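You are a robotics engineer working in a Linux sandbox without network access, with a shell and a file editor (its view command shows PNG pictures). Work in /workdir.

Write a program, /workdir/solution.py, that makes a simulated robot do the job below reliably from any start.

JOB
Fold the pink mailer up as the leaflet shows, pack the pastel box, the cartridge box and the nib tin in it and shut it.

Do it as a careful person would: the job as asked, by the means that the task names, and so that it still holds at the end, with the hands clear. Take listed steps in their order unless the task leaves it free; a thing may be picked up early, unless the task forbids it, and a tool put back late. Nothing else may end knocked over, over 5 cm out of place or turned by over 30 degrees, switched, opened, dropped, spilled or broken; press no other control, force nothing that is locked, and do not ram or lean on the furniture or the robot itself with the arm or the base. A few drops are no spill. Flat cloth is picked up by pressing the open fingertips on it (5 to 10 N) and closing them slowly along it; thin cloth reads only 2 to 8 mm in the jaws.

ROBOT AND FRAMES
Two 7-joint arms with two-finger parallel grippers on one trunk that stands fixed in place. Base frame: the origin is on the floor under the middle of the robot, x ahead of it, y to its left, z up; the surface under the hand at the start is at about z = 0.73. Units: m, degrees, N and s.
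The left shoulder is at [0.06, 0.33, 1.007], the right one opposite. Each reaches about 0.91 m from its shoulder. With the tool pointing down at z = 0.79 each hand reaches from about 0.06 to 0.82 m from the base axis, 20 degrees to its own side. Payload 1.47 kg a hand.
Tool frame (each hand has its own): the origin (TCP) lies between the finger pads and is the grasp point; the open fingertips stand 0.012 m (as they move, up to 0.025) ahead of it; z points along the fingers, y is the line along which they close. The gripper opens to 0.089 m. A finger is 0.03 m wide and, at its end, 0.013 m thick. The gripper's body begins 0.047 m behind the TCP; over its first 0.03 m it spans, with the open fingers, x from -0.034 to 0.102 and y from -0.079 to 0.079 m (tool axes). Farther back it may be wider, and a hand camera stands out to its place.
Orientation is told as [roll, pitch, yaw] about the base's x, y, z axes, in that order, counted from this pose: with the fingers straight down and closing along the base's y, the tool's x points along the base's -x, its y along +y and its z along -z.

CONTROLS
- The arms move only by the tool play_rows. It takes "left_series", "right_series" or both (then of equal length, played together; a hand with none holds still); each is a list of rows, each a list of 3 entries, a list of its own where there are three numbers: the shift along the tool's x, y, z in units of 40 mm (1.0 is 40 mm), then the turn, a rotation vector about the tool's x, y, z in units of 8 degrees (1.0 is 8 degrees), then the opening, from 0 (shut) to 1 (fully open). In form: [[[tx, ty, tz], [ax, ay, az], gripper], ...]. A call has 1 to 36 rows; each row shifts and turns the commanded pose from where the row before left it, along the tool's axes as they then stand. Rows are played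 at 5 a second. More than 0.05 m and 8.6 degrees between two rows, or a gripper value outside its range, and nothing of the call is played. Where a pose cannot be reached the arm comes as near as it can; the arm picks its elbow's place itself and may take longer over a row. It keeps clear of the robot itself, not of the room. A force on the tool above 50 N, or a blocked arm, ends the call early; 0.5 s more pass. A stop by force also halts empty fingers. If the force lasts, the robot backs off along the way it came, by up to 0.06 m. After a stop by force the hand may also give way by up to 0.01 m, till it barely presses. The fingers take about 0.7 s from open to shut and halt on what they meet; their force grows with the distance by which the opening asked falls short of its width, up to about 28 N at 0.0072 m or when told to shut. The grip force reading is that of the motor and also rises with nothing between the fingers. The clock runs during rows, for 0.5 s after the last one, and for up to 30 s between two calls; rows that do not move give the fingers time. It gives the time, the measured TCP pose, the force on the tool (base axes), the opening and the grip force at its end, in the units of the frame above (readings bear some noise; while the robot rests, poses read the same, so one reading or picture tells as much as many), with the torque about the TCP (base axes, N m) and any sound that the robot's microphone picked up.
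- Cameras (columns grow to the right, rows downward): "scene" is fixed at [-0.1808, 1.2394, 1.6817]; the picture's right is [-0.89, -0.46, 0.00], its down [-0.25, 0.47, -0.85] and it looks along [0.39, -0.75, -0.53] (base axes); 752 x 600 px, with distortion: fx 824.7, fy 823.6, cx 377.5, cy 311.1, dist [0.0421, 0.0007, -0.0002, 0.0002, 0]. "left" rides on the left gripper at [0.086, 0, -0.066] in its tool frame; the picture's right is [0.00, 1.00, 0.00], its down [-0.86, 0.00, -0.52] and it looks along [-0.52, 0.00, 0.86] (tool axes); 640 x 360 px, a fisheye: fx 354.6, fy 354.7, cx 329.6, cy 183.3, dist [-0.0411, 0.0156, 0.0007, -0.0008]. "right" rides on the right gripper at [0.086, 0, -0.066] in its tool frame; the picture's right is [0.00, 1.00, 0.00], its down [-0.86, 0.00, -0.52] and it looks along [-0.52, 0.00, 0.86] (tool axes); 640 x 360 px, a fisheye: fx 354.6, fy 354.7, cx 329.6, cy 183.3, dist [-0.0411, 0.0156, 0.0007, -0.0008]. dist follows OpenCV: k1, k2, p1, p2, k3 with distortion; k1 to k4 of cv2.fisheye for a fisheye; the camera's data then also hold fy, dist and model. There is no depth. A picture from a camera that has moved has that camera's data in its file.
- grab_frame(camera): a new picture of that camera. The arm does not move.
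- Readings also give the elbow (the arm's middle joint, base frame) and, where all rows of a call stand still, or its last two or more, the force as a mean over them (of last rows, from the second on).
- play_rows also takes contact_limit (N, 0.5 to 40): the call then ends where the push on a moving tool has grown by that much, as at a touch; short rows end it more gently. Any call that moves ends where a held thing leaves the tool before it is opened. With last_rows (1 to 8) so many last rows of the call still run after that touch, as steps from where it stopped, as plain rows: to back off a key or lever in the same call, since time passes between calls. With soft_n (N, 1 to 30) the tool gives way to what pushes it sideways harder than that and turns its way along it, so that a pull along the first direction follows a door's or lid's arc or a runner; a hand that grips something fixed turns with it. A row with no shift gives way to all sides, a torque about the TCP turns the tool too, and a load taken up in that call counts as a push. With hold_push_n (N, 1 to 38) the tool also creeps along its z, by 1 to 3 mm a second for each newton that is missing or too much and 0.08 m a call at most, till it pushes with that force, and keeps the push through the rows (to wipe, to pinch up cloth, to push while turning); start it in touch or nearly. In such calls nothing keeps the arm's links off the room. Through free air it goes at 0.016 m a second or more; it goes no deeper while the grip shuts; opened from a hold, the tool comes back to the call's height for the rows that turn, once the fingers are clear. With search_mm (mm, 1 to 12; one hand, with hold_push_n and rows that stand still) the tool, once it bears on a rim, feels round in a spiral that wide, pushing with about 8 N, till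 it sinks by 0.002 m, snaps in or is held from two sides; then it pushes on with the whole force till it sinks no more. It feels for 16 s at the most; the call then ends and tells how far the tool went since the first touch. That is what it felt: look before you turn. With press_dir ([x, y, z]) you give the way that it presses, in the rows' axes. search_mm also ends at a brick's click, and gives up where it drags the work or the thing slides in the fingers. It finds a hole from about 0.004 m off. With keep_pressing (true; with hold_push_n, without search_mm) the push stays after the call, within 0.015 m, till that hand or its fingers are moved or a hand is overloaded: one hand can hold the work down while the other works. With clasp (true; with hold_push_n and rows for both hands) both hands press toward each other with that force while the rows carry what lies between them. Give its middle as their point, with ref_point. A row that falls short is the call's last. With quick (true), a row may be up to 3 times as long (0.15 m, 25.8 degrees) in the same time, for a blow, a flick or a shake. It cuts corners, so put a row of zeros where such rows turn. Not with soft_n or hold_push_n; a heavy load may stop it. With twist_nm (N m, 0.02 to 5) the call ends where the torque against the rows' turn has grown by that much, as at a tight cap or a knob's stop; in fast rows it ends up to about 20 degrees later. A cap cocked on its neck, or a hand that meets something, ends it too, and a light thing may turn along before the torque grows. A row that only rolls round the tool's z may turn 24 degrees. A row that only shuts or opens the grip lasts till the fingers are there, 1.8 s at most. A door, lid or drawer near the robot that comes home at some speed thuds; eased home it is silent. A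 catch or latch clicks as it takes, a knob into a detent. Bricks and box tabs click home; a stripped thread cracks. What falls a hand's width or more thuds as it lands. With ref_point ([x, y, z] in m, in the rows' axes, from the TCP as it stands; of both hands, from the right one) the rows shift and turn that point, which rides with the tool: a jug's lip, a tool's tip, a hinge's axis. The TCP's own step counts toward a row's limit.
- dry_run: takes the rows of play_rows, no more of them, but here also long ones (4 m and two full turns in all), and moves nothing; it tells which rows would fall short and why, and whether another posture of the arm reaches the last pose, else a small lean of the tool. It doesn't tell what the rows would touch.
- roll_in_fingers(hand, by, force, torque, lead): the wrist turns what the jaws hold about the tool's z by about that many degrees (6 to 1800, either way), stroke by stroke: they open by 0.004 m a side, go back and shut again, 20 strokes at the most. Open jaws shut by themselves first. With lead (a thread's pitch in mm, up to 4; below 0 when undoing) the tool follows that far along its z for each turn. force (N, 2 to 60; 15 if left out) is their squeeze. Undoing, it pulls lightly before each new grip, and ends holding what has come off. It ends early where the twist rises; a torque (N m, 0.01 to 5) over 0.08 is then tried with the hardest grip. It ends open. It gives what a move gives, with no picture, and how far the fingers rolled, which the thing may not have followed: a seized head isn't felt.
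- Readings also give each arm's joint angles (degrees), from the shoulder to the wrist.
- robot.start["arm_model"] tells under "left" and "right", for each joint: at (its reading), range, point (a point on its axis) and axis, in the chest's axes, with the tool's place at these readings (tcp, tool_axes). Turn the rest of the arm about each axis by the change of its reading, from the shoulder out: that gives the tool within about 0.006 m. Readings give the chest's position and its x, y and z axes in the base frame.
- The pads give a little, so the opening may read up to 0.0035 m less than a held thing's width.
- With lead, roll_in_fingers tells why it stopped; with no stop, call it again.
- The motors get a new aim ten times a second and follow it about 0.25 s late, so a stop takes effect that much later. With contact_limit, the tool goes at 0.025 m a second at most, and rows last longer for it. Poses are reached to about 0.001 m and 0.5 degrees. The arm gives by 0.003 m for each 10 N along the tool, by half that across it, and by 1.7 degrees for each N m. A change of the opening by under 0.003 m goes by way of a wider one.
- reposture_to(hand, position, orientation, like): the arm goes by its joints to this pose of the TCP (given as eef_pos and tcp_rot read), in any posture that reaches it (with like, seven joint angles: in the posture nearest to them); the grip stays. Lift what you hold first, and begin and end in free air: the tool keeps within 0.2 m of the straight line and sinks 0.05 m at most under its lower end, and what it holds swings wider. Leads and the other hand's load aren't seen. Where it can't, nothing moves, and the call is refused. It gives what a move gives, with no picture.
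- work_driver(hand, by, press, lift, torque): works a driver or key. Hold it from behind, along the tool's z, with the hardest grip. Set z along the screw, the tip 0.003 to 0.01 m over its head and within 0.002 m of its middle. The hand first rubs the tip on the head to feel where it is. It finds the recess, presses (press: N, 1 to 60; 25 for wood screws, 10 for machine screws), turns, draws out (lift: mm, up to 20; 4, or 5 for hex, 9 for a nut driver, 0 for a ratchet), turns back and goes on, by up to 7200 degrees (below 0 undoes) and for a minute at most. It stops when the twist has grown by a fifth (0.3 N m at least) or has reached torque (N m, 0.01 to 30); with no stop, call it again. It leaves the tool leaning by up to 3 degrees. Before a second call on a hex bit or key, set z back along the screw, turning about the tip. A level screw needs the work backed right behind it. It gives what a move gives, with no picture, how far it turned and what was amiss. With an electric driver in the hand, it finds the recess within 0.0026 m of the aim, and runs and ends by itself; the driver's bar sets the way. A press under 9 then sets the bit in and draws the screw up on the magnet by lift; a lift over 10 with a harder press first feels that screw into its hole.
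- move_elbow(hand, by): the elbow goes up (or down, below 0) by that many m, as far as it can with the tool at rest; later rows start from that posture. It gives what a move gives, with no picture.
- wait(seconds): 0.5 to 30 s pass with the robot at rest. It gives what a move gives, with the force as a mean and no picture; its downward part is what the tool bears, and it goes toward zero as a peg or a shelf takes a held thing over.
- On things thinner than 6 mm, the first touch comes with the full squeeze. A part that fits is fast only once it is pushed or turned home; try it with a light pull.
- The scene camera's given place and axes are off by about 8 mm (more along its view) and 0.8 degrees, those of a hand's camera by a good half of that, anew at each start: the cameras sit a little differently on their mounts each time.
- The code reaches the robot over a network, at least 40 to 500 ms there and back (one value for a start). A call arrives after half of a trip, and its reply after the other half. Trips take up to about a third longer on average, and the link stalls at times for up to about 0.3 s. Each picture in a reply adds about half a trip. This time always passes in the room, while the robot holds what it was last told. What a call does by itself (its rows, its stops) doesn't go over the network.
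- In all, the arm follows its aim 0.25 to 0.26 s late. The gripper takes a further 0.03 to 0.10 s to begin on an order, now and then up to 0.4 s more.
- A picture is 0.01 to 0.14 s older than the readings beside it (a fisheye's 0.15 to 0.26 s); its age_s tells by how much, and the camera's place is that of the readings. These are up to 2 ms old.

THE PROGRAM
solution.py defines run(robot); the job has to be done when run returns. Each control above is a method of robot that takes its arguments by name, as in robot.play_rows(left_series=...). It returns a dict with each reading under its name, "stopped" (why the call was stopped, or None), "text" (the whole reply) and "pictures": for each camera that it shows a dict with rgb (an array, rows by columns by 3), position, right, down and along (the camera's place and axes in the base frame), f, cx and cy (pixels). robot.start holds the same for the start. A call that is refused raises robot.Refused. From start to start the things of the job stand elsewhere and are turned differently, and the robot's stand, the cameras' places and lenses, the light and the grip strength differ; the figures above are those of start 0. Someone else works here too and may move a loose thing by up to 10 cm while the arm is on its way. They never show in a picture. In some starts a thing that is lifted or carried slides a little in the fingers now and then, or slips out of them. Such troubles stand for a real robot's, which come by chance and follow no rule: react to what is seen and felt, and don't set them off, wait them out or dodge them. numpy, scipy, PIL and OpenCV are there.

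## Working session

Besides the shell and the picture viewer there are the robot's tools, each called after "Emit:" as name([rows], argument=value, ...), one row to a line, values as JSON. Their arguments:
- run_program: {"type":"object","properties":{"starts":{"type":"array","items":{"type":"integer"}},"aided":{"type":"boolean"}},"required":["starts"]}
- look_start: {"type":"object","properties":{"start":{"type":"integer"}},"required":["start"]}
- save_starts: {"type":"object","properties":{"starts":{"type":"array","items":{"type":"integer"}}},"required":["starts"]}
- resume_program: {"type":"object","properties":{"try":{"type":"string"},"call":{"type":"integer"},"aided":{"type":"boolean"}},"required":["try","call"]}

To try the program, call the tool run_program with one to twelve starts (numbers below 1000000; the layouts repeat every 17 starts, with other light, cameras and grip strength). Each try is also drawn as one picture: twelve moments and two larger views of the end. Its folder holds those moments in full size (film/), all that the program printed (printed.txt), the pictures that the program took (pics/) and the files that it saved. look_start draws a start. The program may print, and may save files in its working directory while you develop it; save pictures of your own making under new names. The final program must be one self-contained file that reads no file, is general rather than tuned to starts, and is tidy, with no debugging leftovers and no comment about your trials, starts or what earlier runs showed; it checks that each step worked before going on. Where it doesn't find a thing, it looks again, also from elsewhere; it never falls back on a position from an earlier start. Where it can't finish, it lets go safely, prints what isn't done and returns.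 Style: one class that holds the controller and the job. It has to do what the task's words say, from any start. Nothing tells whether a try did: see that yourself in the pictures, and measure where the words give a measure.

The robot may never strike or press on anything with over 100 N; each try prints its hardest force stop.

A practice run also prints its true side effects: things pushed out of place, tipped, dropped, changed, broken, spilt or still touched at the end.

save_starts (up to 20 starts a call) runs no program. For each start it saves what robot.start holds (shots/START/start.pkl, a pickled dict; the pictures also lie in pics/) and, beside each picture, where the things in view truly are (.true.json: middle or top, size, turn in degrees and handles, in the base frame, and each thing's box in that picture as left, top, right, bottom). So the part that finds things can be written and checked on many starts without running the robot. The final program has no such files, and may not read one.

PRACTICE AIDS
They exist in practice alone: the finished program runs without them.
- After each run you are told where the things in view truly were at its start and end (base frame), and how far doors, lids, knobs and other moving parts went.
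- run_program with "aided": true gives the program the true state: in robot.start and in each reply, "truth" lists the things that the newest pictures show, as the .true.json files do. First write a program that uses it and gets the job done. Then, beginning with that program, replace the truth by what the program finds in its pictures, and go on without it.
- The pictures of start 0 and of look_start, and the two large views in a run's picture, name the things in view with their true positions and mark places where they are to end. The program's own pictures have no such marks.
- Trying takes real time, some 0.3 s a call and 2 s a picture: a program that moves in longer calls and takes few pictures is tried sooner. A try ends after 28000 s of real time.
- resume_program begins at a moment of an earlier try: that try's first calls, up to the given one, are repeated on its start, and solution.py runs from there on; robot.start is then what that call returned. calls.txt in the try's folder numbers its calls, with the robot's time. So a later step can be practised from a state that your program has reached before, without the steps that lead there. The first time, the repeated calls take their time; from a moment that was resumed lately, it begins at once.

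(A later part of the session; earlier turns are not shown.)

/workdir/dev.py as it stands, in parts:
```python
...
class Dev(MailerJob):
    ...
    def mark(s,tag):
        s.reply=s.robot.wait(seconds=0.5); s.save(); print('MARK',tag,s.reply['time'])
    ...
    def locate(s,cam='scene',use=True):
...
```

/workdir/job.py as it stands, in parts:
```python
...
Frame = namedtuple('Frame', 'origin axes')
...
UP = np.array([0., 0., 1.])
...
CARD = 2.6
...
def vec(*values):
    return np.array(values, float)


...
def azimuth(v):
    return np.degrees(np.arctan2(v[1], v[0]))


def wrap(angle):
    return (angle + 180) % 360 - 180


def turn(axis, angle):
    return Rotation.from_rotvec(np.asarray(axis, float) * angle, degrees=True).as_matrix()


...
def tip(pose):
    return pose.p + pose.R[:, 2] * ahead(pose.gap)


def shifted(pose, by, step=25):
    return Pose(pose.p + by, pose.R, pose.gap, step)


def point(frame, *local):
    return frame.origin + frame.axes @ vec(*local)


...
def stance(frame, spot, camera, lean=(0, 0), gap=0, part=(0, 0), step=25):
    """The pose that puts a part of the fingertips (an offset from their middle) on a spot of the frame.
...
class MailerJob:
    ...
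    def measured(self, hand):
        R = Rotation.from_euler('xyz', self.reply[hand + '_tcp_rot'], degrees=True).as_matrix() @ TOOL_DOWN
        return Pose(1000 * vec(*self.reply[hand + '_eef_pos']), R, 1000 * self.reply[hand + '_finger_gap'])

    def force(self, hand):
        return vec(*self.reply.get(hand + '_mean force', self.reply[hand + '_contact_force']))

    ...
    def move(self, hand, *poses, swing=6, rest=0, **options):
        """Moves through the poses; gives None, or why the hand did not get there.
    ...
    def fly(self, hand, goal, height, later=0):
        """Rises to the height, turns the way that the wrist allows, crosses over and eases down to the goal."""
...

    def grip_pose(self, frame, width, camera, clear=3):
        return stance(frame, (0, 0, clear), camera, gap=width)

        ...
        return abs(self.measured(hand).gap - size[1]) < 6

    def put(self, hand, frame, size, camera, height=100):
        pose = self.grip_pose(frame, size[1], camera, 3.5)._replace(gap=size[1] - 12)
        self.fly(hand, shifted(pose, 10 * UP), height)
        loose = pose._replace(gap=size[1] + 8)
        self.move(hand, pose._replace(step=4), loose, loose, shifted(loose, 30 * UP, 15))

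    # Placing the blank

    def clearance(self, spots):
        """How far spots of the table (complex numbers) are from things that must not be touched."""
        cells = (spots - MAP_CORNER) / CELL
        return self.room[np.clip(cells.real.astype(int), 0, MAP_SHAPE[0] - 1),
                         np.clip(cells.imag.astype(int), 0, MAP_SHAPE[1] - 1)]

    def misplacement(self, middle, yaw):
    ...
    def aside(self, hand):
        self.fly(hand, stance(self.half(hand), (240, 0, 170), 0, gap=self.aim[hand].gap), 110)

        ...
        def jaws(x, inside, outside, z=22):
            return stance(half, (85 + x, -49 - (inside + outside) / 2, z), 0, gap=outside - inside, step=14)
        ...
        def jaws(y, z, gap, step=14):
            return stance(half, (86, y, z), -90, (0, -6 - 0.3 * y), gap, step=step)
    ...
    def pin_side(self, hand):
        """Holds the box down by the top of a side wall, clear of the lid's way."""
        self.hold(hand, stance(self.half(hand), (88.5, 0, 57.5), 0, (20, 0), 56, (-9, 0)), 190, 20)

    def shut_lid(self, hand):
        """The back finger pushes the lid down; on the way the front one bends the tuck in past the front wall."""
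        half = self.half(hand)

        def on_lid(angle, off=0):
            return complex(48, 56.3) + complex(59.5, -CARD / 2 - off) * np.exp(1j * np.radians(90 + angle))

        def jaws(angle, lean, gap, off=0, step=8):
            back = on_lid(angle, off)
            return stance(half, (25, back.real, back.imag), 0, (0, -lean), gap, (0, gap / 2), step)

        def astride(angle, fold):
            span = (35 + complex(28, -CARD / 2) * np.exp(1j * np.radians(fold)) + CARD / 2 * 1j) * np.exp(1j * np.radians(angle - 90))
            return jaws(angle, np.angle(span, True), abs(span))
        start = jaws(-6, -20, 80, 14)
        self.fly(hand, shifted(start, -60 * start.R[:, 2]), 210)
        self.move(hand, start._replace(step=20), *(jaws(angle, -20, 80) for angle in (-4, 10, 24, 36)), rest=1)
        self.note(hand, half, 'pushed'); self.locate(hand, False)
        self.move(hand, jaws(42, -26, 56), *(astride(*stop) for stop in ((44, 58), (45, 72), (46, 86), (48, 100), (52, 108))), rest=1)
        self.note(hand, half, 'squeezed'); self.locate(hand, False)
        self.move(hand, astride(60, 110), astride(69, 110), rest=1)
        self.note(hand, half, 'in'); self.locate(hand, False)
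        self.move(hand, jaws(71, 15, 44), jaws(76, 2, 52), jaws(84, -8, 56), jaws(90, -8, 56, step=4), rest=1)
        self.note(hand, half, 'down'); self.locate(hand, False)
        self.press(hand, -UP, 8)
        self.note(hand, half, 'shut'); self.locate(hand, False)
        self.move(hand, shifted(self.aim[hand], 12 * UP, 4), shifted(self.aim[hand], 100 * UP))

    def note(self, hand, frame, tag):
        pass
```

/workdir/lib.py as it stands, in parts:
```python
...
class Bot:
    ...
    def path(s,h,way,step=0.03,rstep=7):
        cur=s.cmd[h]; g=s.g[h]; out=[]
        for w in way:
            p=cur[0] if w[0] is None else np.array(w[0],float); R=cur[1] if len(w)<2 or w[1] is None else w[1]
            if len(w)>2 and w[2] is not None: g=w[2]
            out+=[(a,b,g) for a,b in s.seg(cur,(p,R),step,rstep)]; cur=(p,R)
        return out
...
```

View /workdir/v/b.png

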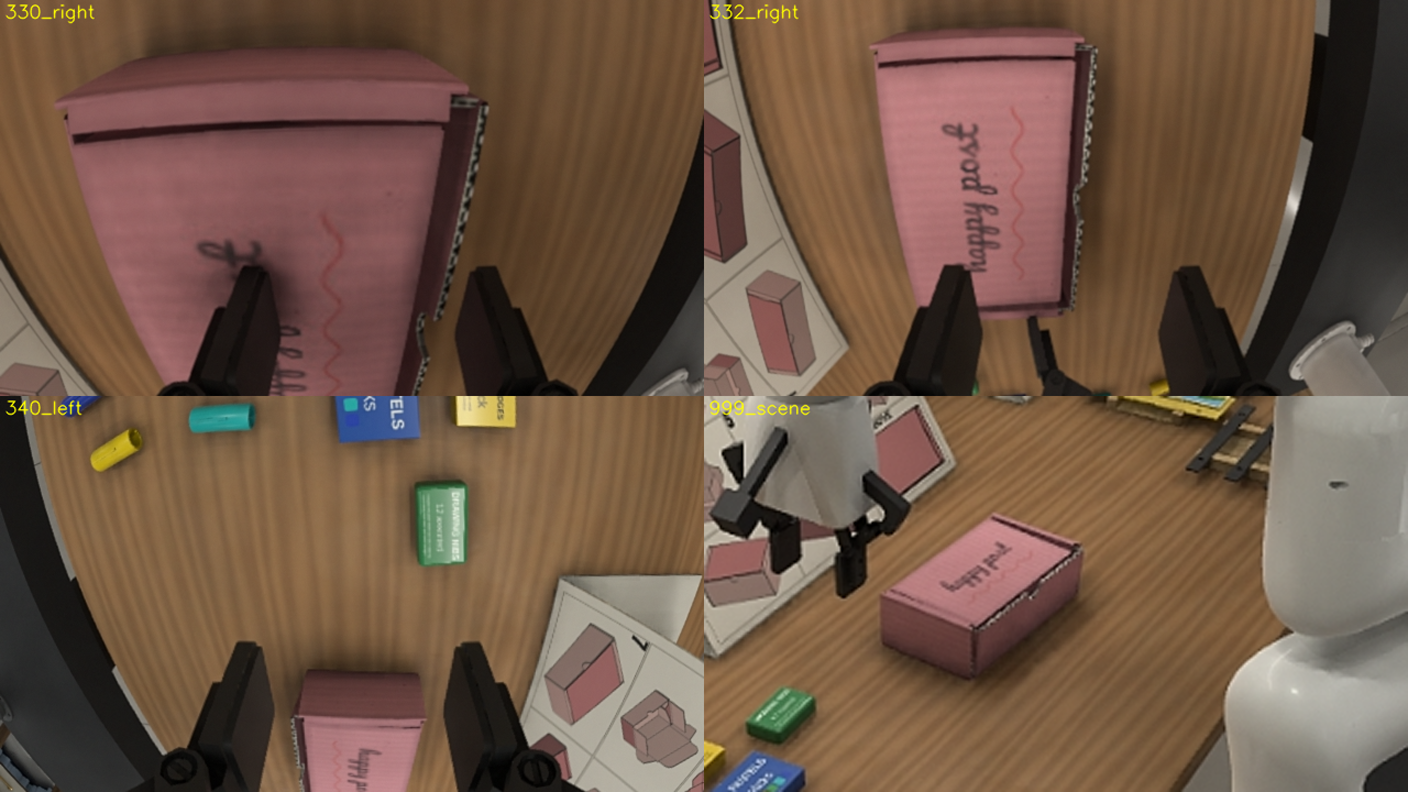

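```bash
cd /workdir && python - <<'E'
s=open('job.py').read()
a=s.index("    def grip_pose(self"); b=s.index("    # Placing the blank")
s=s[:a]+'''    def grip_pose(self, frame, size, gap, rise=0, step=25):
        """The jaws across a thing's upper part, near the end that the frame's x points to."""
        return stance(frame, (size[0] / 2 - 20, 0, size[2] - 8 + rise), 0, (12, 0), gap, step=step)

    def pick(self, hand, frame, size):
        self.fly(hand, self.grip_pose(frame, size, size[1] + 22, 16), 100)
        self.move(hand, *(self.grip_pose(frame, size, size[1] + slack, step=6) for slack in (22, 8, -12)), rest=3)
        return abs(self.measured(hand).gap - size[1]) < 6

    def set_down(self, hand, frame, size, rise=0.5):
        loose = self.grip_pose(frame, size, size[1] + 7, rise)
        self.move(hand, self.grip_pose(frame, size, size[1] - 12, rise + 6, 12), loose._replace(gap=size[1] - 12, step=3),
                  loose, loose, loose, shifted(loose, 16 * UP, 8))

    def stow(self, hand, size, first, last):
        """Lowers the held thing into the mailer where the jaws have room, and slides it on to its place."""
        def place(x, y):
            return Frame(point(self.box, x, y, CARD), self.box.axes @ turn(UP, -90))

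        def held(y, rise):
            return self.grip_pose(place(first, y), size, size[1] - 12, rise, 20)

        def finger(x, z, step):
            return stance(self.box, (x, 4, CARD + size[2] + z), -90, (0, -12), 0, (0, -15), step)
        entry = size[0] / 2 - 48
        self.fly(hand, held(-70, 75), 100)
        self.move(hand, held(entry, 70), held(entry, 30), held(4, 20))
        self.note(hand, self.box, 'over'); self.locate(hand, False)
        self.set_down(hand, place(first, 4), size, 0.5 if first != last else 12)
        self.note(hand, self.box, 'set'); self.locate(hand, False)
        if first != last:
            inward = -8 * np.sign(last)
            self.move(hand, finger(first + inward, 8, 8), finger(first + inward, 8, 8), finger(first + inward, -2, 2.5), rest=1)
            self.note(hand, self.box, 'on top')
            self.move(hand, finger(last + inward, -2, 6), rest=1)
            self.note(hand, self.box, 'slid')
            self.move(hand, finger(last + inward, 8, 5))
        gap = self.aim[hand].gap
        self.move(hand, *(stance(self.box, spot, -90, (0, -12), gap) for spot in ((0, -25, 45), (0, -35, 80), (0, -80, 110))))

'''+s[b:]
open('job.py','w').write(s)
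E
cat > solution.py <<'E'
import sys; sys.path.insert(0,'/workdir')
from dev import *
def show(s):
    for n in ('pastel box','cartridge box','nib tin'):
        if n in s.truth:
            t=s.truth[n]; print('     ',n,(1000*vec(*t['centre'])-s.box.origin)@s.box.axes,'%.0f'%wrap(t['yaw']-azimuth(s.box.axes[:,0])),t.get('tilt'))
def run(robot):
    s=Dev(robot); h='left'; s.locate('right')
    spots={'pastel box':((521,301),(78,50,18),-14,-43),'cartridge box':((590,299),(58,40,17),18,48),'nib tin':((561,201),(60,36,17),5,5)}
    for n,(p,size,a,b) in spots.items():
        print(n,s.pick(h,Frame(vec(*p,730),turn(UP,-90)),size),s.measured(h).gap)
        s.stow(h,size,a,b); s.locate(h); show(s)
    s.aside(h); s.locate('scene',False); s.mark('packed')
E
```

```text
(no output)
```

Emit:
resume_program(try="099_start0", call=255, aided=true)

```text
start 0: the program ran to its end; ended at 654 s after 33 calls; force stops 1, the hardest at 53 N; side effects: post box right roll is still touched; pm nibs is still touched; picture: runs/101_start0/film.png
truly, at the start (base frame, m): pink mailer middle [0.336, -0.126, 0.731], turned -103.0 degrees; pastel box middle [0.499, 0.161, 0.739], turned -111.0 degrees; pink mailer inside top [0.34, -0.126, 0.733], turned -103.0 degrees; cartridge box middle [0.599, 0.105, 0.738], turned -114.0 degrees; nib tin middle [0.302, 0.188, 0.738], turned -58.0 degrees; pink mailer tuck flap middle [0.553, -0.175, 0.731], turned to -0.0 degrees (shut 90.0, open 0.0); pink mailer lid middle [0.484, -0.159, 0.731], turned to -0.0 degrees (shut 90.0, open 0.0); pink mailer right lid wing middle [0.463, -0.254, 0.731], turned to 0.0 degrees (shut 90.0, open 0.0); pink mailer left lid wing middle [0.506, -0.065, 0.731], turned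 to 0.0 degrees (shut 90.0, open 0.0); pink mailer back wall middle [0.411, -0.143, 0.731], turned to -0.0 degrees (shut 90.0, open 0.0); mailer leaflet middle [0.752, -0.064, 0.863], turned -92.0 degrees; pink mailer right back ear middle [0.386, -0.246, 0.731], turned to 0.0 degrees (shut 90.0, open 0.0); pink mailer left back ear middle [0.433, -0.039, 0.731], turned to 0.0 degrees (shut 90.0, open 0.0); teal art marker cap middle [0.42, 0.289, 0.74], turned 82.0 degrees; yellow art marker cap middle [0.328, 0.286, 0.74], turned 102.0 degrees; pink mailer right outer wall middle [0.31, -0.239, 0.731], turned to -0.0 degrees (shut 90.0, open 0.0)
truly, at the end (base frame, m): pink mailer middle [0.541, 0.029, 0.731], turned -116.0 degrees; pastel box middle [0.552, 0.045, 0.742], turned 154.0 degrees; pink mailer inside top [0.545, 0.028, 0.733], turned -116.0 degrees; cartridge box middle [0.497, -0.004, 0.741], turned -115.0 degrees; nib tin middle [0.489, -0.008, 0.795], turned 161.0 degrees; pink mailer right wall top middle [0.504, -0.047, 0.787], turned to 80.6 degrees (shut 90.0, open 0.0); pink mailer right outer wall middle [0.502, -0.05, 0.759], turned to 89.5 degrees (shut 90.0, open 0.0); pink mailer front wall middle [0.498, 0.051, 0.759], turned to 91.4 degrees (shut 90.0, open 0.0); pink mailer right lid wing middle [0.543, -0.056, 0.836], turned to 94.1 degrees (shut 90.0, open 0.0); pink mailer lid middle [0.594, 0.004, 0.834], turned to -1.2 degrees (shut 90.0, open 0.0); pink mailer back wall middle [0.587, 0.007, 0.759], turned to 85.4 degrees (shut 90.0, open 0.0); pink mailer tuck flap middle [0.58, 0.01, 0.894], turned to 62.3 degrees (shut 90.0, open 0.0); pink mailer left wall top middle [0.579, 0.106, 0.787], turned to 84.0 degrees (shut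 90.0, open 0.0); pink mailer left inner wall middle [0.577, 0.102, 0.761], turned to 95.2 degrees (shut 90.0, open 0.0); pink mailer left outer wall middle [0.581, 0.109, 0.759], turned to 89.5 degrees (shut 90.0, open 0.0); pink mailer left lid wing middle [0.613, 0.086, 0.836], turned to 74.5 degrees (shut 90.0, open 0.0)
truly, parts that move: pink mailer tuck flap turns from 90 (shut) to 0 (open) degrees: -0 at the start, -0 to 69.4 on the way, 62.3 at the end; pink mailer lid turns from 90 (shut) to 0 (open) degrees: -0 at the start, -2.3 to 0.6 on the way, -1.2 at the end; pink mailer right lid wing turns from 90 (shut) to 0 (open) degrees: 0 at the start, 0 to 94.4 on the way, 94.1 at the end; pink mailer left lid wing turns from 90 (shut) to 0 (open) degrees: 0 at the start, 0 to 93.9 on the way, 74.5 at the end; pink mailer back wall turns from 90 (shut) to 0 (open) degrees: -0 at the start, -0 to 85.4 on the way, 85.4 at the end; pink mailer right back ear turns from 90 (shut) to 0 (open) degrees: 0 at the start, 0 to 89.4 on the way, 89.4 at the end; pink mailer left back ear turns from 90 (shut) to 0 (open) degrees: 0 at the start, 0 to 89.4 on the way, 89.4 at the end; pink mailer right outer wall turns from 90 (shut) to 0 (open) degrees: -0 at the start, -0 to 89.6 on the way, 89.5 at the end
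restored 0.6
   at [489.3 -22.9] -94.2 tilt 0 t=587 lbe=89 lfe=89 liw=95 llw=94 low=89 lwt=84 rlw=94 rwt=80 tf=58 (bw~95)
pastel box True 50.1
   over l tip [-14.9 -16.   33. ] err [-0.9 -0.7 -1.1] gap 50.1/28 F [ 0.6  0.1 -0.6]
   at [489.1 -23.2] -94.2 tilt 0 t=600 bw=85 fw=82 lbe=89 lfe=89 liw=95 llw=94 low=89 lwt=84 riw=99 rwt=80
   set l tip [-15.1 -14.4  27.8] err [-1.1  0.5 -1.3] gap 57.0/0 F [ 0.5 -0.4 -0.5]
   at [489.1 -23.2] -94.2 tilt 0 t=604 bw=85 fw=82 lbe=89 lfe=89 liw=95 llw=94 low=89 lwt=84 riw=99 rwt=80
   on top l tip [-5.9 18.8 23.9] err [0.1 0.1 2.2] gap 0.1/21 F [1.4 0.6 1.4]
   slid l tip [-32.7  19.2  23.9] err [2.2 0.5 2.2] gap 0.1/22 F [ 1.9 -0.5  4.2]
   at [497.8   1.4] -94.2 tilt 0 t=613 fw=82 lfe=89 llw=94 lwt=84 rfe=89 riw=99 rlw=94 row=90 rwt=80 tf=48 (bw~85)
      pastel box [-14.9   3.1  12. ] -91 0
      cartridge box [-303.6   70.2    8. ] 4 0
      nib tin [-203.7   48.4    8. ] 5 0
cartridge box True 39.5
   over l tip [17.2 -3.8 35.2] err [-0.8  1.3  2.7] gap 39.5/28 F [0.6 0.4 0.8]
   at [497.9   1.7] -94.2 tilt 0 t=626 bw=85 fw=82 liw=95 lwt=84 rbe=89 rfe=89 riw=99 rlw=94 row=90 rwt=80
   set l tip [17.4 -6.3 29.5] err [-0.6 -1.4  1.4] gap 46.8/0 F [-0.3 -0.1 -0.6]
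   at [495.1   3.2] -92.8 tilt 0 t=630 bw=85 fw=82 liw=95 lwt=84 rbe=89 rfe=89 riw=99 rlw=94 row=90 rwt=80
   on top l tip [13.4 21.3 34.2] err [ 3.1  2.3 14.1] gap 22.0/28 F [-3.1 -5.4 22. ]
   slid l tip [38.2 24.2 34.7] err [-1.8  5.1 14.6] gap 22.0/28 F [-8.9 -3.5 22.4]
   at [484.1   6. ] -108.4 tilt 0 t=639 fw=82 lfe=89 llw=93 lwt=84 rfe=89 riw=99 rlw=94 row=90 rwt=80 tf=48 (bw~85)
      pastel box [-17.7   2.5  12. ] -91 0
      cartridge box [ 26.2 -53.5  98. ] -79 64
      nib tin [-209.3   11.6    8. ] 19 0
nib tin True 35.9
   over l tip [11.5 -0.9 58.4] err [ 6.1  4.9 26.1] gap 35.9/28 F [ -2.6 -16.2  44.6]
   at [540.4  29.9] -116.8 tilt 0 t=651 bw=85 fw=91 lfe=89 liw=95 lwt=84 rbe=89 riw=99 rlw=94 row=90 rwt=80 tf=62
  ! left 652.3 stopped in row 2 (left hand): the force on the tool passed its limit at 53 N (the readings are from after the stop); the commanded pose is now the measured one
   at [540.9  29.3] -116.1 tilt 0 t=652 bw=85 fw=91 lfe=89 liw=95 lwt=84 rbe=89 riw=98 rlw=94 row=90 rwt=81 tf=62
   at [541.   29.4] -116.1 tilt 0 t=652 bw=85 fw=91 lbe=89 lfe=89 liw=95 llw=74 low=90 lwt=84 rlw=94 row=90 rwt=81 tf=62
```

```bash
cd /workdir && python - <<'E'
s=open('job.py').read()
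s=s.replace("return stance(self.box, (x, 4, CARD + size[2] + z), -90, (0, -12), 0, (0, -15), step)","return stance(self.box, (x, -6, CARD + size[2] + z), -90, (0, -16), 0, (0, -15), step)")
s=s.replace("(20, 0), 56, (-9, 0)), 190, 20)","(20, 0), 56, (-9, 0)), 190, 26)")
open('job.py','w').write(s)
s=open('solution.py').read()
s=s.replace("h='left'; s.locate('right')","h='left'; s.locate('right'); s.pin_side('right'); s.note('right',s.box,'pin'); s.locate('right')")
s=s.replace("s.locate(h); show(s)","s.locate(h); show(s)\n        if abs(((1000*vec(*s.truth[n]['centre'])-s.box.origin)@s.box.axes)[0]-b)>5: return")
open('solution.py','w').write(s)
E
```

```text
(no output)
```

Emit:
resume_program(try="099_start0", call=255, aided=true)

```text
start 0: the program ran to its end; ended at 624 s after 18 calls; force stops 0; side effects: post box right side is still touched; post box right roll is still touched; picture: runs/102_start0/film.png
truly, at the start (base frame, m): pink mailer middle [0.336, -0.126, 0.731], turned -103.0 degrees; pastel box middle [0.499, 0.161, 0.739], turned -111.0 degrees; pink mailer inside top [0.34, -0.126, 0.733], turned -103.0 degrees; cartridge box middle [0.599, 0.105, 0.738], turned -114.0 degrees; nib tin middle [0.302, 0.188, 0.738], turned -58.0 degrees; pink mailer tuck flap middle [0.553, -0.175, 0.731], turned to -0.0 degrees (shut 90.0, open 0.0); pink mailer lid middle [0.484, -0.159, 0.731], turned to -0.0 degrees (shut 90.0, open 0.0); pink mailer right lid wing middle [0.463, -0.254, 0.731], turned to 0.0 degrees (shut 90.0, open 0.0); pink mailer left lid wing middle [0.506, -0.065, 0.731], turned to 0.0 degrees (shut 90.0, open 0.0); pink mailer back wall middle [0.411, -0.143, 0.731], turned to -0.0 degrees (shut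 90.0, open 0.0); mailer leaflet middle [0.752, -0.064, 0.863], turned -92.0 degrees; pink mailer right back ear middle [0.386, -0.246, 0.731], turned to 0.0 degrees (shut 90.0, open 0.0); pink mailer left back ear middle [0.433, -0.039, 0.731], turned to 0.0 degrees (shut 90.0, open 0.0); teal art marker cap middle [0.42, 0.289, 0.74], turned 82.0 degrees; yellow art marker cap middle [0.328, 0.286, 0.74], turned 102.0 degrees; pink mailer right outer wall middle [0.31, -0.239, 0.731], turned to -0.0 degrees (shut 90.0, open 0.0)
truly, at the end (base frame, m): pink mailer middle [0.49, -0.023, 0.731], turned -94.0 degrees; pastel box middle [0.496, 0.008, 0.742], turned 172.0 degrees; pink mailer inside top [0.494, -0.023, 0.733], turned -94.0 degrees; cartridge box middle [0.59, 0.299, 0.738], turned -90.0 degrees; nib tin middle [0.561, 0.201, 0.738], turned -89.0 degrees; pink mailer right wall top middle [0.485, -0.107, 0.787], turned to 80.5 degrees (shut 90.0, open 0.0); pink mailer right outer wall middle [0.484, -0.111, 0.759], turned to 90.4 degrees (shut 90.0, open 0.0); pink mailer right inner wall middle [0.485, -0.104, 0.761], turned to 98.7 degrees (shut 90.0, open 0.0); pink mailer right front ear middle [0.453, -0.105, 0.76], turned to 90.4 degrees (shut 90.0, open 0.0); pink mailer right back ear middle [0.515, -0.109, 0.759], turned to 90.0 degrees (shut 90.0, open 0.0); pink mailer right lid wing middle [0.524, -0.101, 0.836], turned to 94.4 degrees (shut 90.0, open 0.0); pink mailer front wall middle [0.438, -0.019, 0.758], turned to 82.5 degrees (shut 90.0, open 0.0); pink mailer lid middle [0.549, -0.027, 0.833], turned to -1.4 degrees (shut 90.0, open 0.0); pink mailer back wall middle [0.541, -0.026, 0.759], turned to 85.3 degrees (shut 90.0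, open 0.0); pink mailer tuck flap middle [0.535, -0.026, 0.895], turned to 57.7 degrees (shut 90.0, open 0.0); pink mailer left wall top middle [0.496, 0.062, 0.787], turned to 84.0 degrees (shut 90.0, open 0.0)
truly, parts that move: pink mailer tuck flap turns from 90 (shut) to 0 (open) degrees: -0 at the start, -0 to 57.9 on the way, 57.7 at the end; pink mailer lid turns from 90 (shut) to 0 (open) degrees: -0 at the start, -1.4 to -0 on the way, -1.4 at the end; pink mailer right lid wing turns from 90 (shut) to 0 (open) degrees: 0 at the start, 0 to 94.4 on the way, 94.4 at the end; pink mailer left lid wing turns from 90 (shut) to 0 (open) degrees: 0 at the start, 0 to 93.9 on the way, 93.9 at the end; pink mailer back wall turns from 90 (shut) to 0 (open) degrees: -0 at the start, -0 to 85.3 on the way, 85.3 at the end; pink mailer right back ear turns from 90 (shut) to 0 (open) degrees: 0 at the start, 0 to 90.2 on the way, 90 at the end; pink mailer left back ear turns from 90 (shut) to 0 (open) degrees: 0 at the start, 0 to 89.3 on the way, 89.3 at the end; pink mailer right outer wall turns from 90 (shut) to 0 (open) degrees: -0 at the start, -0 to 90.5 on the way, 90.4 at the end
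restored 0.6
   at [489.3 -22.9] -94.2 tilt 0 t=587 lbe=89 lfe=89 liw=95 llw=94 low=89 lwt=84 rlw=94 rwt=80 tf=58 (bw~95)
   pin r tip [96.3  1.1 53.9] err [-1.5  3.7 12.2] gap 57.7/6 F [ 1.3 -3.9 21.4]
   at [489.5 -23.1] -94.0 tilt 0 t=597 bw=85 fw=82 llw=94 rbe=90 rfe=90 riw=99 rlw=94 row=90 rwt=80 tf=58
pastel box True 50.2
   over l tip [-13.6 -13.8  35. ] err [0.3 1.5 0.9] gap 50.2/28 F [0.2 0.  0. ]
   at [490. -23.] -93.8 tilt 0 t=610 bw=85 fw=82 lfe=89 liw=95 lwt=84 rbe=90 rfe=90 riw=99 rlw=94 row=90 rwt=80
   set l tip [-14.8 -15.6  28.5] err [-0.9 -0.6 -0.7] gap 57.2/0 F [-0.5 -0.4  0.3]
   at [490. -23.] -93.8 tilt 0 t=614 bw=85 fw=82 lfe=89 liw=95 lwt=84 rbe=90 rfe=90 riw=99 rlw=94 row=90 rwt=80
   on top l tip [-5.8  8.1 24.8] err [ 0.2 -0.3  2.1] gap 0.2/22 F [-0.9 -0.3  3.5]
   slid l tip [-33.8   9.2  24.8] err [1.2 0.7 2.1] gap 0.2/22 F [ 0.9 -0.2  1.8]
   at [490.  -22.8] -94.0 tilt 0 t=623 bw=85 fw=82 lwt=84 rbe=90 rfe=90 riw=99 rlw=94 row=90 rwt=80 tf=58
      pastel box [-31.1   3.8  12. ] -94 0
      cartridge box [-328.    77.4    8. ] 4 0
      nib tin [-228.2   55.2    8. ] 5 0
```

```bash
cd /workdir && python - <<'E'
s=open('job.py').read()
a=s.index("        def finger(x, z, step):\n            return stance(self.box, (x, -6"); b=s.index("        gap = self.aim[hand].gap\n        self.move(hand, *(stance(self.box, spot")
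s=s[:a]+'''        def finger(x, z, step):
            return stance(self.box, (x - np.sign(last) * (size[1] / 2 + 7.5), -4, z), -90, (0, -12), step=step)
        entry = size[0] / 2 - 48
        self.fly(hand, held(-70, 75), 100)
        self.move(hand, held(entry, 70), held(entry, 30), held(4, 20))
        self.set_down(hand, place(first, 4), size, 0.5 if first != last else 13)
        self.note(hand, self.box, 'set'); self.locate(hand, False)
        if first != last:
            beside = first - 2 * np.sign(last)
            self.move(hand, *[finger(beside, 28, 15)] * 2, finger(beside, 13, 4), rest=1)
            self.note(hand, self.box, 'beside')
            self.move(hand, finger(last, 13, 6), rest=1)
            self.note(hand, self.box, 'slid')
            self.move(hand, finger(last - 3 * np.sign(last), 13, 5), finger(last - 3 * np.sign(last), 30, 8))
'''+s[b:]
open('job.py','w').write(s)
s=open('solution.py').read()
s=s.replace("-14,-43","-14,-44").replace("18,48","20,49")
s=s.replace("s.aside(h); s.locate('scene',False); s.mark('packed')","s.mark('packed'); s.aside(h); s.locate(h); s.shut_lid(h); s.locate(h,False); s.mark('shut')")
open('solution.py','w').write(s)
E
```

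```text
(no output)
```

Emit:
resume_program(try="099_start0", call=255, aided=true)

```text
start 0: the program ran to its end; ended at 649 s after 28 calls; force stops 0; side effects: post box right side is still touched; post box right roll is still touched; picture: runs/103_start0/film.png
truly, at the start (base frame, m): pink mailer middle [0.336, -0.126, 0.731], turned -103.0 degrees; pastel box middle [0.499, 0.161, 0.739], turned -111.0 degrees; pink mailer inside top [0.34, -0.126, 0.733], turned -103.0 degrees; cartridge box middle [0.599, 0.105, 0.738], turned -114.0 degrees; nib tin middle [0.302, 0.188, 0.738], turned -58.0 degrees; pink mailer tuck flap middle [0.553, -0.175, 0.731], turned to -0.0 degrees (shut 90.0, open 0.0); pink mailer lid middle [0.484, -0.159, 0.731], turned to -0.0 degrees (shut 90.0, open 0.0); pink mailer right lid wing middle [0.463, -0.254, 0.731], turned to 0.0 degrees (shut 90.0, open 0.0); pink mailer left lid wing middle [0.506, -0.065, 0.731], turned to 0.0 degrees (shut 90.0, open 0.0); pink mailer back wall middle [0.411, -0.143, 0.731], turned to -0.0 degrees (shut 90.0, open 0.0); mailer leaflet middle [0.752, -0.064, 0.863], turned -92.0 degrees; pink mailer right back ear middle [0.386, -0.246, 0.731], turned to 0.0 degrees (shut 90.0, open 0.0); pink mailer left back ear middle [0.433, -0.039, 0.731], turned to 0.0 degrees (shut 90.0, open 0.0); teal art marker cap middle [0.42, 0.289, 0.74], turned 82.0 degrees; yellow art marker cap middle [0.328, 0.286, 0.74], turned 102.0 degrees; pink mailer right outer wall middle [0.31, -0.239, 0.731], turned to -0.0 degrees (shut 90.0, open 0.0)
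truly, at the end (base frame, m): pink mailer middle [0.491, -0.022, 0.731], turned -94.0 degrees; pastel box middle [0.498, 0.025, 0.742], turned 176.0 degrees; pink mailer inside top [0.495, -0.023, 0.733], turned -94.0 degrees; cartridge box middle [0.491, -0.077, 0.741], turned 176.0 degrees; nib tin middle [0.561, 0.201, 0.738], turned -89.0 degrees; pink mailer right wall top middle [0.486, -0.107, 0.787], turned to 80.5 degrees (shut 90.0, open 0.0); pink mailer right outer wall middle [0.485, -0.11, 0.759], turned to 90.4 degrees (shut 90.0, open 0.0); pink mailer right inner wall middle [0.486, -0.103, 0.761], turned to 98.6 degrees (shut 90.0, open 0.0); pink mailer right front ear middle [0.454, -0.105, 0.76], turned to 90.5 degrees (shut 90.0, open 0.0); pink mailer right back ear middle [0.516, -0.109, 0.759], turned to 90.1 degrees (shut 90.0, open 0.0); pink mailer right lid wing middle [0.525, -0.1, 0.836], turned to 94.3 degrees (shut 90.0, open 0.0); pink mailer front wall middle [0.438, -0.019, 0.758], turned to 82.5 degrees (shut 90.0, open 0.0); pink mailer lid middle [0.549, -0.026, 0.834], turned to -1.3 degrees (shut 90.0, open 0.0); pink mailer back wall middle [0.542, -0.026, 0.759], turned to 85.3 degrees (shut 90.0, open 0.0); pink mailer tuck flap middle [0.535, -0.025, 0.895], turned to 57.9 degrees (shut 90.0, open 0.0); pink mailer left wall top middle [0.496, 0.063, 0.787], turned to 84.0 degrees (shut 90.0, open 0.0)
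truly, parts that move: pink mailer tuck flap turns from 90 (shut) to 0 (open) degrees: -0 at the start, -0 to 57.9 on the way, 57.9 at the end; pink mailer lid turns from 90 (shut) to 0 (open) degrees: -0 at the start, -1.4 to -0 on the way, -1.3 at the end; pink mailer right lid wing turns from 90 (shut) to 0 (open) degrees: 0 at the start, 0 to 94.4 on the way, 94.3 at the end; pink mailer left lid wing turns from 90 (shut) to 0 (open) degrees: 0 at the start, 0 to 93.9 on the way, 93.9 at the end; pink mailer back wall turns from 90 (shut) to 0 (open) degrees: -0 at the start, -0 to 85.3 on the way, 85.3 at the end; pink mailer right back ear turns from 90 (shut) to 0 (open) degrees: 0 at the start, 0 to 90.2 on the way, 90.1 at the end; pink mailer left back ear turns from 90 (shut) to 0 (open) degrees: 0 at the start, 0 to 89.3 on the way, 89.3 at the end; pink mailer right outer wall turns from 90 (shut) to 0 (open) degrees: -0 at the start, -0 to 90.5 on the way, 90.4 at the end
restored 0.6
   at [489.3 -22.9] -94.2 tilt 0 t=587 lbe=89 lfe=89 liw=95 llw=94 low=89 lwt=84 rlw=94 rwt=80 tf=58 (bw~95)
   pin r tip [96.3  1.6 53.7] err [-1.4  4.1 11.6] gap 58.2/7 F [ 2.1 -4.5 22.2]
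   at [489.5 -23.1] -94.0 tilt 0 t=597 bw=85 fw=82 llw=94 rbe=90 rfe=90 riw=99 rlw=94 row=90 rwt=80 tf=58
pastel box True 49.9
   set l tip [-14.8 -15.2  28.1] err [-0.7 -0.1 -1. ] gap 57.1/0 F [ 0.2  1.  -0.3]
   at [490. -23.] -93.8 tilt 0 t=613 bw=85 fw=82 lfe=89 liw=95 lwt=84 rbe=90 rfe=90 riw=99 rlw=94 row=90 rwt=80
   beside l tip [20.2 -4.9 13.3] err [-0.3 -0.9  0.3] gap 0.2/22 F [-0.   0.4  0.1]
   slid l tip [-11.3  -3.5  13.5] err [0.2 0.5 0.5] gap 0.2/22 F [-0.9  0.4 -0.4]
   at [490.2 -22.8] -93.8 tilt 0 t=623 bw=85 fw=82 lwt=84 rbe=90 rfe=90 riw=99 rlw=94 row=90 rwt=80 tf=58
      pastel box [-48.2   4.6  12. ] -91 0
      cartridge box [-327.7   78.4    8. ] 4 0
      nib tin [-228.    55.9    8. ] 5 0
cartridge box True 39.199999999999996
   set l tip [20.4 -5.1 28.6] err [ 0.4 -0.2  0.4] gap 47.5/0 F [ 1.3 -0.  -0.9]
   at [491.  -22.6] -94.0 tilt 0 t=639 bw=85 fw=82 liw=95 lwt=84 rbe=90 rfe=90 riw=99 rlw=94 row=90 rwt=80
   beside l tip [-9.7 -3.8 13.3] err [-0.1  0.1  0.3] gap 0.1/22 F [-0.4 -0.5  0.3]
   slid l tip [21.8 -4.1 12.8] err [ 0.4 -0.2 -0.2] gap 0.1/22 F [ 0.5  0.  -0.5]
   at [491. -22.] -93.8 tilt 0 t=648 bw=85 fw=82 lwt=84 rbe=90 rfe=90 riw=99 rlw=94 row=90 rwt=80 tf=58
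      pastel box [-47.4   3.9  12. ] -90 0
      cartridge box [54.8  3.7 11. ] -90 0
      nib tin [-227.2   55.     8. ] 5 0
```

```bash
cd /workdir && cat > solution.py <<'E'
import sys; sys.path.insert(0,'/workdir')
from dev import *
def run(robot):
    s=Dev(robot); h='left'
    F=Frame(vec(561,201,730),turn(UP,-90))
    def f(y,z,step=4): return stance(F,(0,y,z),0,step=step)
    s.fly(h,f(-40,30),100); s.move(h,f(-40,15.5),f(-20,15.5),rest=2)
    for z in (15.5,14,12,10,8,6,3):
        s.move(h,f(-20,z),rest=2); q=s.robot.grab_frame(camera=h); t=[t for t in q['truth'] if t['name']=='nib tin'][0]
        tp=(tip(s.measured(h))-F.origin)@F.axes
        print('depth %.1f half %.1f'%(17-tp[2],1000*t['centre'][0]-561-18-tp[1]),t['yaw'],t['size'],t['centre'])
E
```

```text
(no output)
```

Emit:
resume_program(try="099_start0", call=255, aided=true)

```text
start 0: the program ran to its end; ended at 608 s after 16 calls; force stops 0; side effects: pm nibs is still touched; picture: runs/104_start0/film.png
truly, at the start (base frame, m): pink mailer middle [0.336, -0.126, 0.731], turned -103.0 degrees; pastel box middle [0.499, 0.161, 0.739], turned -111.0 degrees; pink mailer inside top [0.34, -0.126, 0.733], turned -103.0 degrees; cartridge box middle [0.599, 0.105, 0.738], turned -114.0 degrees; nib tin middle [0.302, 0.188, 0.738], turned -58.0 degrees; pink mailer tuck flap middle [0.553, -0.175, 0.731], turned to -0.0 degrees (shut 90.0, open 0.0); pink mailer lid middle [0.484, -0.159, 0.731], turned to -0.0 degrees (shut 90.0, open 0.0); pink mailer right lid wing middle [0.463, -0.254, 0.731], turned to 0.0 degrees (shut 90.0, open 0.0); pink mailer left lid wing middle [0.506, -0.065, 0.731], turned to 0.0 degrees (shut 90.0, open 0.0); pink mailer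 back wall middle [0.411, -0.143, 0.731], turned to -0.0 degrees (shut 90.0, open 0.0); mailer leaflet middle [0.752, -0.064, 0.863], turned -92.0 degrees; pink mailer right back ear middle [0.386, -0.246, 0.731], turned to 0.0 degrees (shut 90.0, open 0.0); pink mailer left back ear middle [0.433, -0.039, 0.731], turned to 0.0 degrees (shut 90.0, open 0.0); teal art marker cap middle [0.42, 0.289, 0.74], turned 82.0 degrees; yellow art marker cap middle [0.328, 0.286, 0.74], turned 102.0 degrees; pink mailer right outer wall middle [0.31, -0.239, 0.731], turned to -0.0 degrees (shut 90.0, open 0.0)
truly, at the end (base frame, m): pink mailer middle [0.489, -0.023, 0.731], turned -94.0 degrees; pastel box middle [0.521, 0.301, 0.739], turned -90.0 degrees; pink mailer inside top [0.493, -0.023, 0.733], turned -94.0 degrees; cartridge box middle [0.59, 0.299, 0.738], turned -90.0 degrees; nib tin middle [0.57, 0.2, 0.738], turned -90.0 degrees; pink mailer left back ear middle [0.525, 0.06, 0.759], turned to 89.3 degrees (shut 90.0, open 0.0); pink mailer left outer wall middle [0.496, 0.065, 0.759], turned to 89.4 degrees (shut 90.0, open 0.0); pink mailer left wall top middle [0.495, 0.062, 0.787], turned to 84.1 degrees (shut 90.0, open 0.0); pink mailer left inner wall middle [0.495, 0.058, 0.761], turned to 95.1 degrees (shut 90.0, open 0.0); teal art marker cap middle [0.42, 0.289, 0.74], turned 82.0 degrees; pink mailer left front ear middle [0.464, 0.064, 0.76], turned to 89.3 degrees (shut 90.0, open 0.0); pink mailer left lid wing middle [0.534, 0.05, 0.836], turned to 93.9 degrees (shut 90.0, open 0.0); orange art marker cap middle [0.436, 0.341, 0.74], turned 89.0 degrees; purple art marker cap middle [0.43, 0.392, 0.74], turned 98.0 degrees; pink mailer back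 wall middle [0.54, -0.027, 0.759], turned to 85.3 degrees (shut 90.0, open 0.0); pink mailer right lid wing middle [0.523, -0.101, 0.836], turned to 94.4 degrees (shut 90.0, open 0.0)
truly, parts that move: pink mailer tuck flap turns from 90 (shut) to 0 (open) degrees: -0 at the start, -0 to 57.9 on the way, 57.9 at the end; pink mailer lid turns from 90 (shut) to 0 (open) degrees: -0 at the start, -0 to -0 on the way, -0 at the end; pink mailer right lid wing turns from 90 (shut) to 0 (open) degrees: 0 at the start, 0 to 94.4 on the way, 94.4 at the end; pink mailer left lid wing turns from 90 (shut) to 0 (open) degrees: 0 at the start, 0 to 93.9 on the way, 93.9 at the end; pink mailer back wall turns from 90 (shut) to 0 (open) degrees: -0 at the start, -0 to 85.3 on the way, 85.3 at the end; pink mailer right back ear turns from 90 (shut) to 0 (open) degrees: 0 at the start, 0 to 0 on the way, 0 at the end; pink mailer left back ear turns from 90 (shut) to 0 (open) degrees: 0 at the start, 0 to 89.3 on the way, 89.3 at the end; pink mailer right outer wall turns from 90 (shut) to 0 (open) degrees: -0 at the start, -0 to -0 on the way, -0 at the end
restored 0.6
depth 1.0 half 8.6 -90.0 [0.06, 0.036, 0.017] [0.567, 0.2, 0.738]
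depth 0.9 half 8.8 -90.0 [0.06, 0.036, 0.017] [0.568, 0.201, 0.738]
depth 0.9 half 8.7 -90.0 [0.06, 0.036, 0.017] [0.568, 0.201, 0.738]
depth 1.0 half 9.3 -90.0 [0.06, 0.036, 0.017] [0.569, 0.201, 0.738]
depth 1.0 half 9.1 -90.0 [0.06, 0.036, 0.017] [0.569, 0.201, 0.738]
depth 0.9 half 8.4 -90.0 [0.06, 0.036, 0.017] [0.569, 0.2, 0.738]
depth 1.0 half 8.9 -90.0 [0.06, 0.036, 0.017] [0.57, 0.2, 0.738]
```

```bash
cd /workdir && cat > solution.py <<'E'
import sys; sys.path.insert(0,'/workdir')
from dev import *
def run(robot):
    s=Dev(robot); h='left'
    F=Frame(vec(561,201,730),turn(UP,-90))
    def f(y,z,step=4): return stance(F,(0,y,z),0,step=step)
    s.fly(h,f(-40,30),100); y=-22
    for z,st in ((15,2),(13,2),(10,2),(7,2),(3,2),(7,6),(13,6)):
        s.move(h,f(y-14,z),f(y,z,st),rest=2); q=s.robot.grab_frame(camera=h); t=[t for t in q['truth'] if t['name']=='nib tin'][0]
        tp=(tip(s.measured(h))-F.origin)@F.axes
        print('depth %.1f half %.1f'%(17-tp[2],1000*t['centre'][0]-561-18-tp[1]),t['yaw'],t['centre'],s.force(h))
        s.move(h,f(y-10,z)); y+=8
E
```

```text
(no output)
```

Emit:
resume_program(try="099_start0", call=255, aided=true)

```text
start 0: the program ran to its end; ended at 626 s after 22 calls; force stops 0; side effects: none; picture: runs/105_start0/film.png
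truly, at the start (base frame, m): pink mailer middle [0.336, -0.126, 0.731], turned -103.0 degrees; pastel box middle [0.499, 0.161, 0.739], turned -111.0 degrees; pink mailer inside top [0.34, -0.126, 0.733], turned -103.0 degrees; cartridge box middle [0.599, 0.105, 0.738], turned -114.0 degrees; nib tin middle [0.302, 0.188, 0.738], turned -58.0 degrees; pink mailer tuck flap middle [0.553, -0.175, 0.731], turned to -0.0 degrees (shut 90.0, open 0.0); pink mailer lid middle [0.484, -0.159, 0.731], turned to -0.0 degrees (shut 90.0, open 0.0); pink mailer right lid wing middle [0.463, -0.254, 0.731], turned to 0.0 degrees (shut 90.0, open 0.0); pink mailer left lid wing middle [0.506, -0.065, 0.731], turned to 0.0 degrees (shut 90.0, open 0.0); pink mailer back wall middle [0.411, -0.143, 0.731], turned to -0.0 degrees (shut 90.0, open 0.0); mailer leaflet middle [0.752, -0.064, 0.863], turned -92.0 degrees; pink mailer right back ear middle [0.386, -0.246, 0.731], turned to 0.0 degrees (shut 90.0, open 0.0); pink mailer left back ear middle [0.433, -0.039, 0.731], turned to 0.0 degrees (shut 90.0, open 0.0); teal art marker cap middle [0.42, 0.289, 0.74], turned 82.0 degrees; yellow art marker cap middle [0.328, 0.286, 0.74], turned 102.0 degrees; pink mailer right outer wall middle [0.31, -0.239, 0.731], turned to -0.0 degrees (shut 90.0, open 0.0)
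truly, at the end (base frame, m): pink mailer middle [0.489, -0.023, 0.731], turned -94.0 degrees; pastel box middle [0.521, 0.301, 0.739], turned -90.0 degrees; pink mailer inside top [0.493, -0.023, 0.733], turned -94.0 degrees; cartridge box middle [0.59, 0.299, 0.738], turned -90.0 degrees; nib tin middle [0.616, 0.2, 0.738], turned -90.0 degrees; pink mailer left back ear middle [0.525, 0.06, 0.759], turned to 89.3 degrees (shut 90.0, open 0.0); pink mailer left outer wall middle [0.496, 0.065, 0.759], turned to 89.4 degrees (shut 90.0, open 0.0); pink mailer left wall top middle [0.495, 0.062, 0.787], turned to 84.1 degrees (shut 90.0, open 0.0); pink mailer left inner wall middle [0.495, 0.058, 0.761], turned to 95.1 degrees (shut 90.0, open 0.0); pink mailer left lid wing middle [0.534, 0.05, 0.836], turned to 93.9 degrees (shut 90.0, open 0.0); pink mailer left front ear middle [0.464, 0.064, 0.76], turned to 89.3 degrees (shut 90.0, open 0.0); teal art marker cap middle [0.42, 0.289, 0.74], turned 82.0 degrees; orange art marker cap middle [0.436, 0.341, 0.74], turned 89.0 degrees; pink mailer back wall middle [0.54, -0.027, 0.759], turned to 85.3 degrees (shut 90.0, open 0.0); pink mailer right lid wing middle [0.523, -0.101, 0.836], turned to 94.4 degrees (shut 90.0, open 0.0); pink mailer lid middle [0.548, -0.027, 0.834], turned to -1.4 degrees (shut 90.0, open 0.0)
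truly, parts that move: pink mailer tuck flap turns from 90 (shut) to 0 (open) degrees: -0 at the start, -0 to 57.9 on the way, 57.9 at the end; pink mailer lid turns from 90 (shut) to 0 (open) degrees: -0 at the start, -1.4 to -0 on the way, -1.4 at the end; pink mailer right lid wing turns from 90 (shut) to 0 (open) degrees: 0 at the start, 0 to 94.4 on the way, 94.4 at the end; pink mailer left lid wing turns from 90 (shut) to 0 (open) degrees: 0 at the start, 0 to 93.9 on the way, 93.9 at the end; pink mailer back wall turns from 90 (shut) to 0 (open) degrees: -0 at the start, -0 to 85.3 on the way, 85.3 at the end; pink mailer right back ear turns from 90 (shut) to 0 (open) degrees: 0 at the start, 0 to 0 on the way, 0 at the end; pink mailer left back ear turns from 90 (shut) to 0 (open) degrees: 0 at the start, 0 to 89.3 on the way, 89.3 at the end; pink mailer right outer wall turns from 90 (shut) to 0 (open) degrees: -0 at the start, -0 to -0 on the way, -0 at the end
restored 0.6
depth 1.9 half 10.7 -90.0 [0.568, 0.202, 0.738] [0.2 0.1 0.5]
depth 3.3 half 11.4 -90.0 [0.577, 0.201, 0.738] [-0.  -0.1 -0.1]
depth 6.6 half 12.3 -90.0 [0.585, 0.201, 0.738] [-0.3 -0.1 -0.5]
depth 9.8 half 12.1 -90.0 [0.593, 0.201, 0.738] [-0.1 -0.1  0.4]
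depth 14.1 half 12.3 -90.0 [0.602, 0.201, 0.738] [0.1 0.1 0.2]
depth 9.9 half 11.6 -90.0 [0.609, 0.2, 0.738] [-0.1 -0.2 -0.3]
depth 1.8 half 10.2 -90.0 [0.616, 0.2, 0.738] [-0.7 -0.5  2.4]
```

```bash
cd /workdir && python - <<'E'
s=open('job.py').read()
a=s.index("        def finger(x, z, step):\n            return stance(self.box, (x - np.sign"); b=s.index("        gap = self.aim[hand].gap\n        self.move(hand, *(stance(self.box, spot")
s=s[:a]+'''        def finger(x, back, depth, step=4):
            spot = (x - np.sign(last) * (size[1] / 2 + back), -18, CARD + size[2] - depth)
            return stance(self.box, spot, -90, (0, -12), 0, (0, -15), step)
        entry = size[0] / 2 - 48
        self.fly(hand, held(-70, 75), 100)
        self.move(hand, held(entry, 70), held(entry, 30), held(4, 20))
        self.set_down(hand, place(first, 4), size, 0.5 if first != last else 13.5)
        self.note(hand, self.box, 'set'); self.locate(hand, False)
        if first != last:
            self.move(hand, *[finger(first, 10, -6, 15)] * 2, finger(first, 10, 3), finger(first, 3, 3), finger(first, 6, 3),
                      finger(first, 6, 9), finger(last, 12.2, 9, 6), rest=1)
            self.note(hand, self.box, 'slid')
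            self.move(hand, finger(last, 16, 9), finger(last, 16, -8, 8))
'''+s[b:]
s=s.replace("complex(59.5, -CARD / 2 - off)","complex(52.5, -CARD / 2 - off)").replace("span = (35 + complex(28,","span = (42 + complex(28,")
s=s.replace("0, (0, -lean), gap, (0, gap / 2), step)","0, (-3, -lean), gap, (0, gap / 2), step)")
s=s.replace("jaws(42, -26, 56)","jaws(42, -28, 63)").replace("jaws(71, 15, 44), jaws(76, 2, 52), jaws(84, -8, 56), jaws(90, -8, 56, step=4)","jaws(71, 11, 50), jaws(76, 0, 58), jaws(84, -8, 62), jaws(90, -8, 62, step=4)")
s=s.replace("jaws(-6, -20, 80, 14)","jaws(-6, -20, 86, 14)").replace("jaws(angle, -20, 80)","jaws(angle, -20, 86)")
open('job.py','w').write(s)
E
cat > solution.py <<'E'
import sys; sys.path.insert(0,'/workdir')
from dev import *
def show(s):
    for n in ('pastel box','cartridge box','nib tin'):
        if n in s.truth:
            t=s.truth[n]; print('     ',n,(1000*vec(*t['centre'])-s.box.origin)@s.box.axes,'%.0f'%wrap(t['yaw']-azimuth(s.box.axes[:,0])),t.get('tilt'))
def run(robot):
    s=Dev(robot); h='left'; s.locate('right'); s.pin_side('right'); s.locate('right')
    spots={'pastel box':((521,301),(78,50,18),-14,-44.5),'cartridge box':((590,299),(58,40,17),20,49.5),'nib tin':((561,201),(60,36,17),5,5)}
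    for n,(p,size,a,b) in spots.items():
        print(n,s.pick(h,Frame(vec(*p,730),turn(UP,-90)),size),s.measured(h).gap)
        s.stow(h,size,a,b); s.locate(h)
        if abs(((1000*vec(*s.truth[n]['centre'])-s.box.origin)@s.box.axes)[0]-b)>5: show(s); return
    show(s); s.mark('packed'); s.aside(h); s.locate(h); s.shut_lid(h); s.locate(h,False); s.mark('shut')
E
```

```text
(no output)
```

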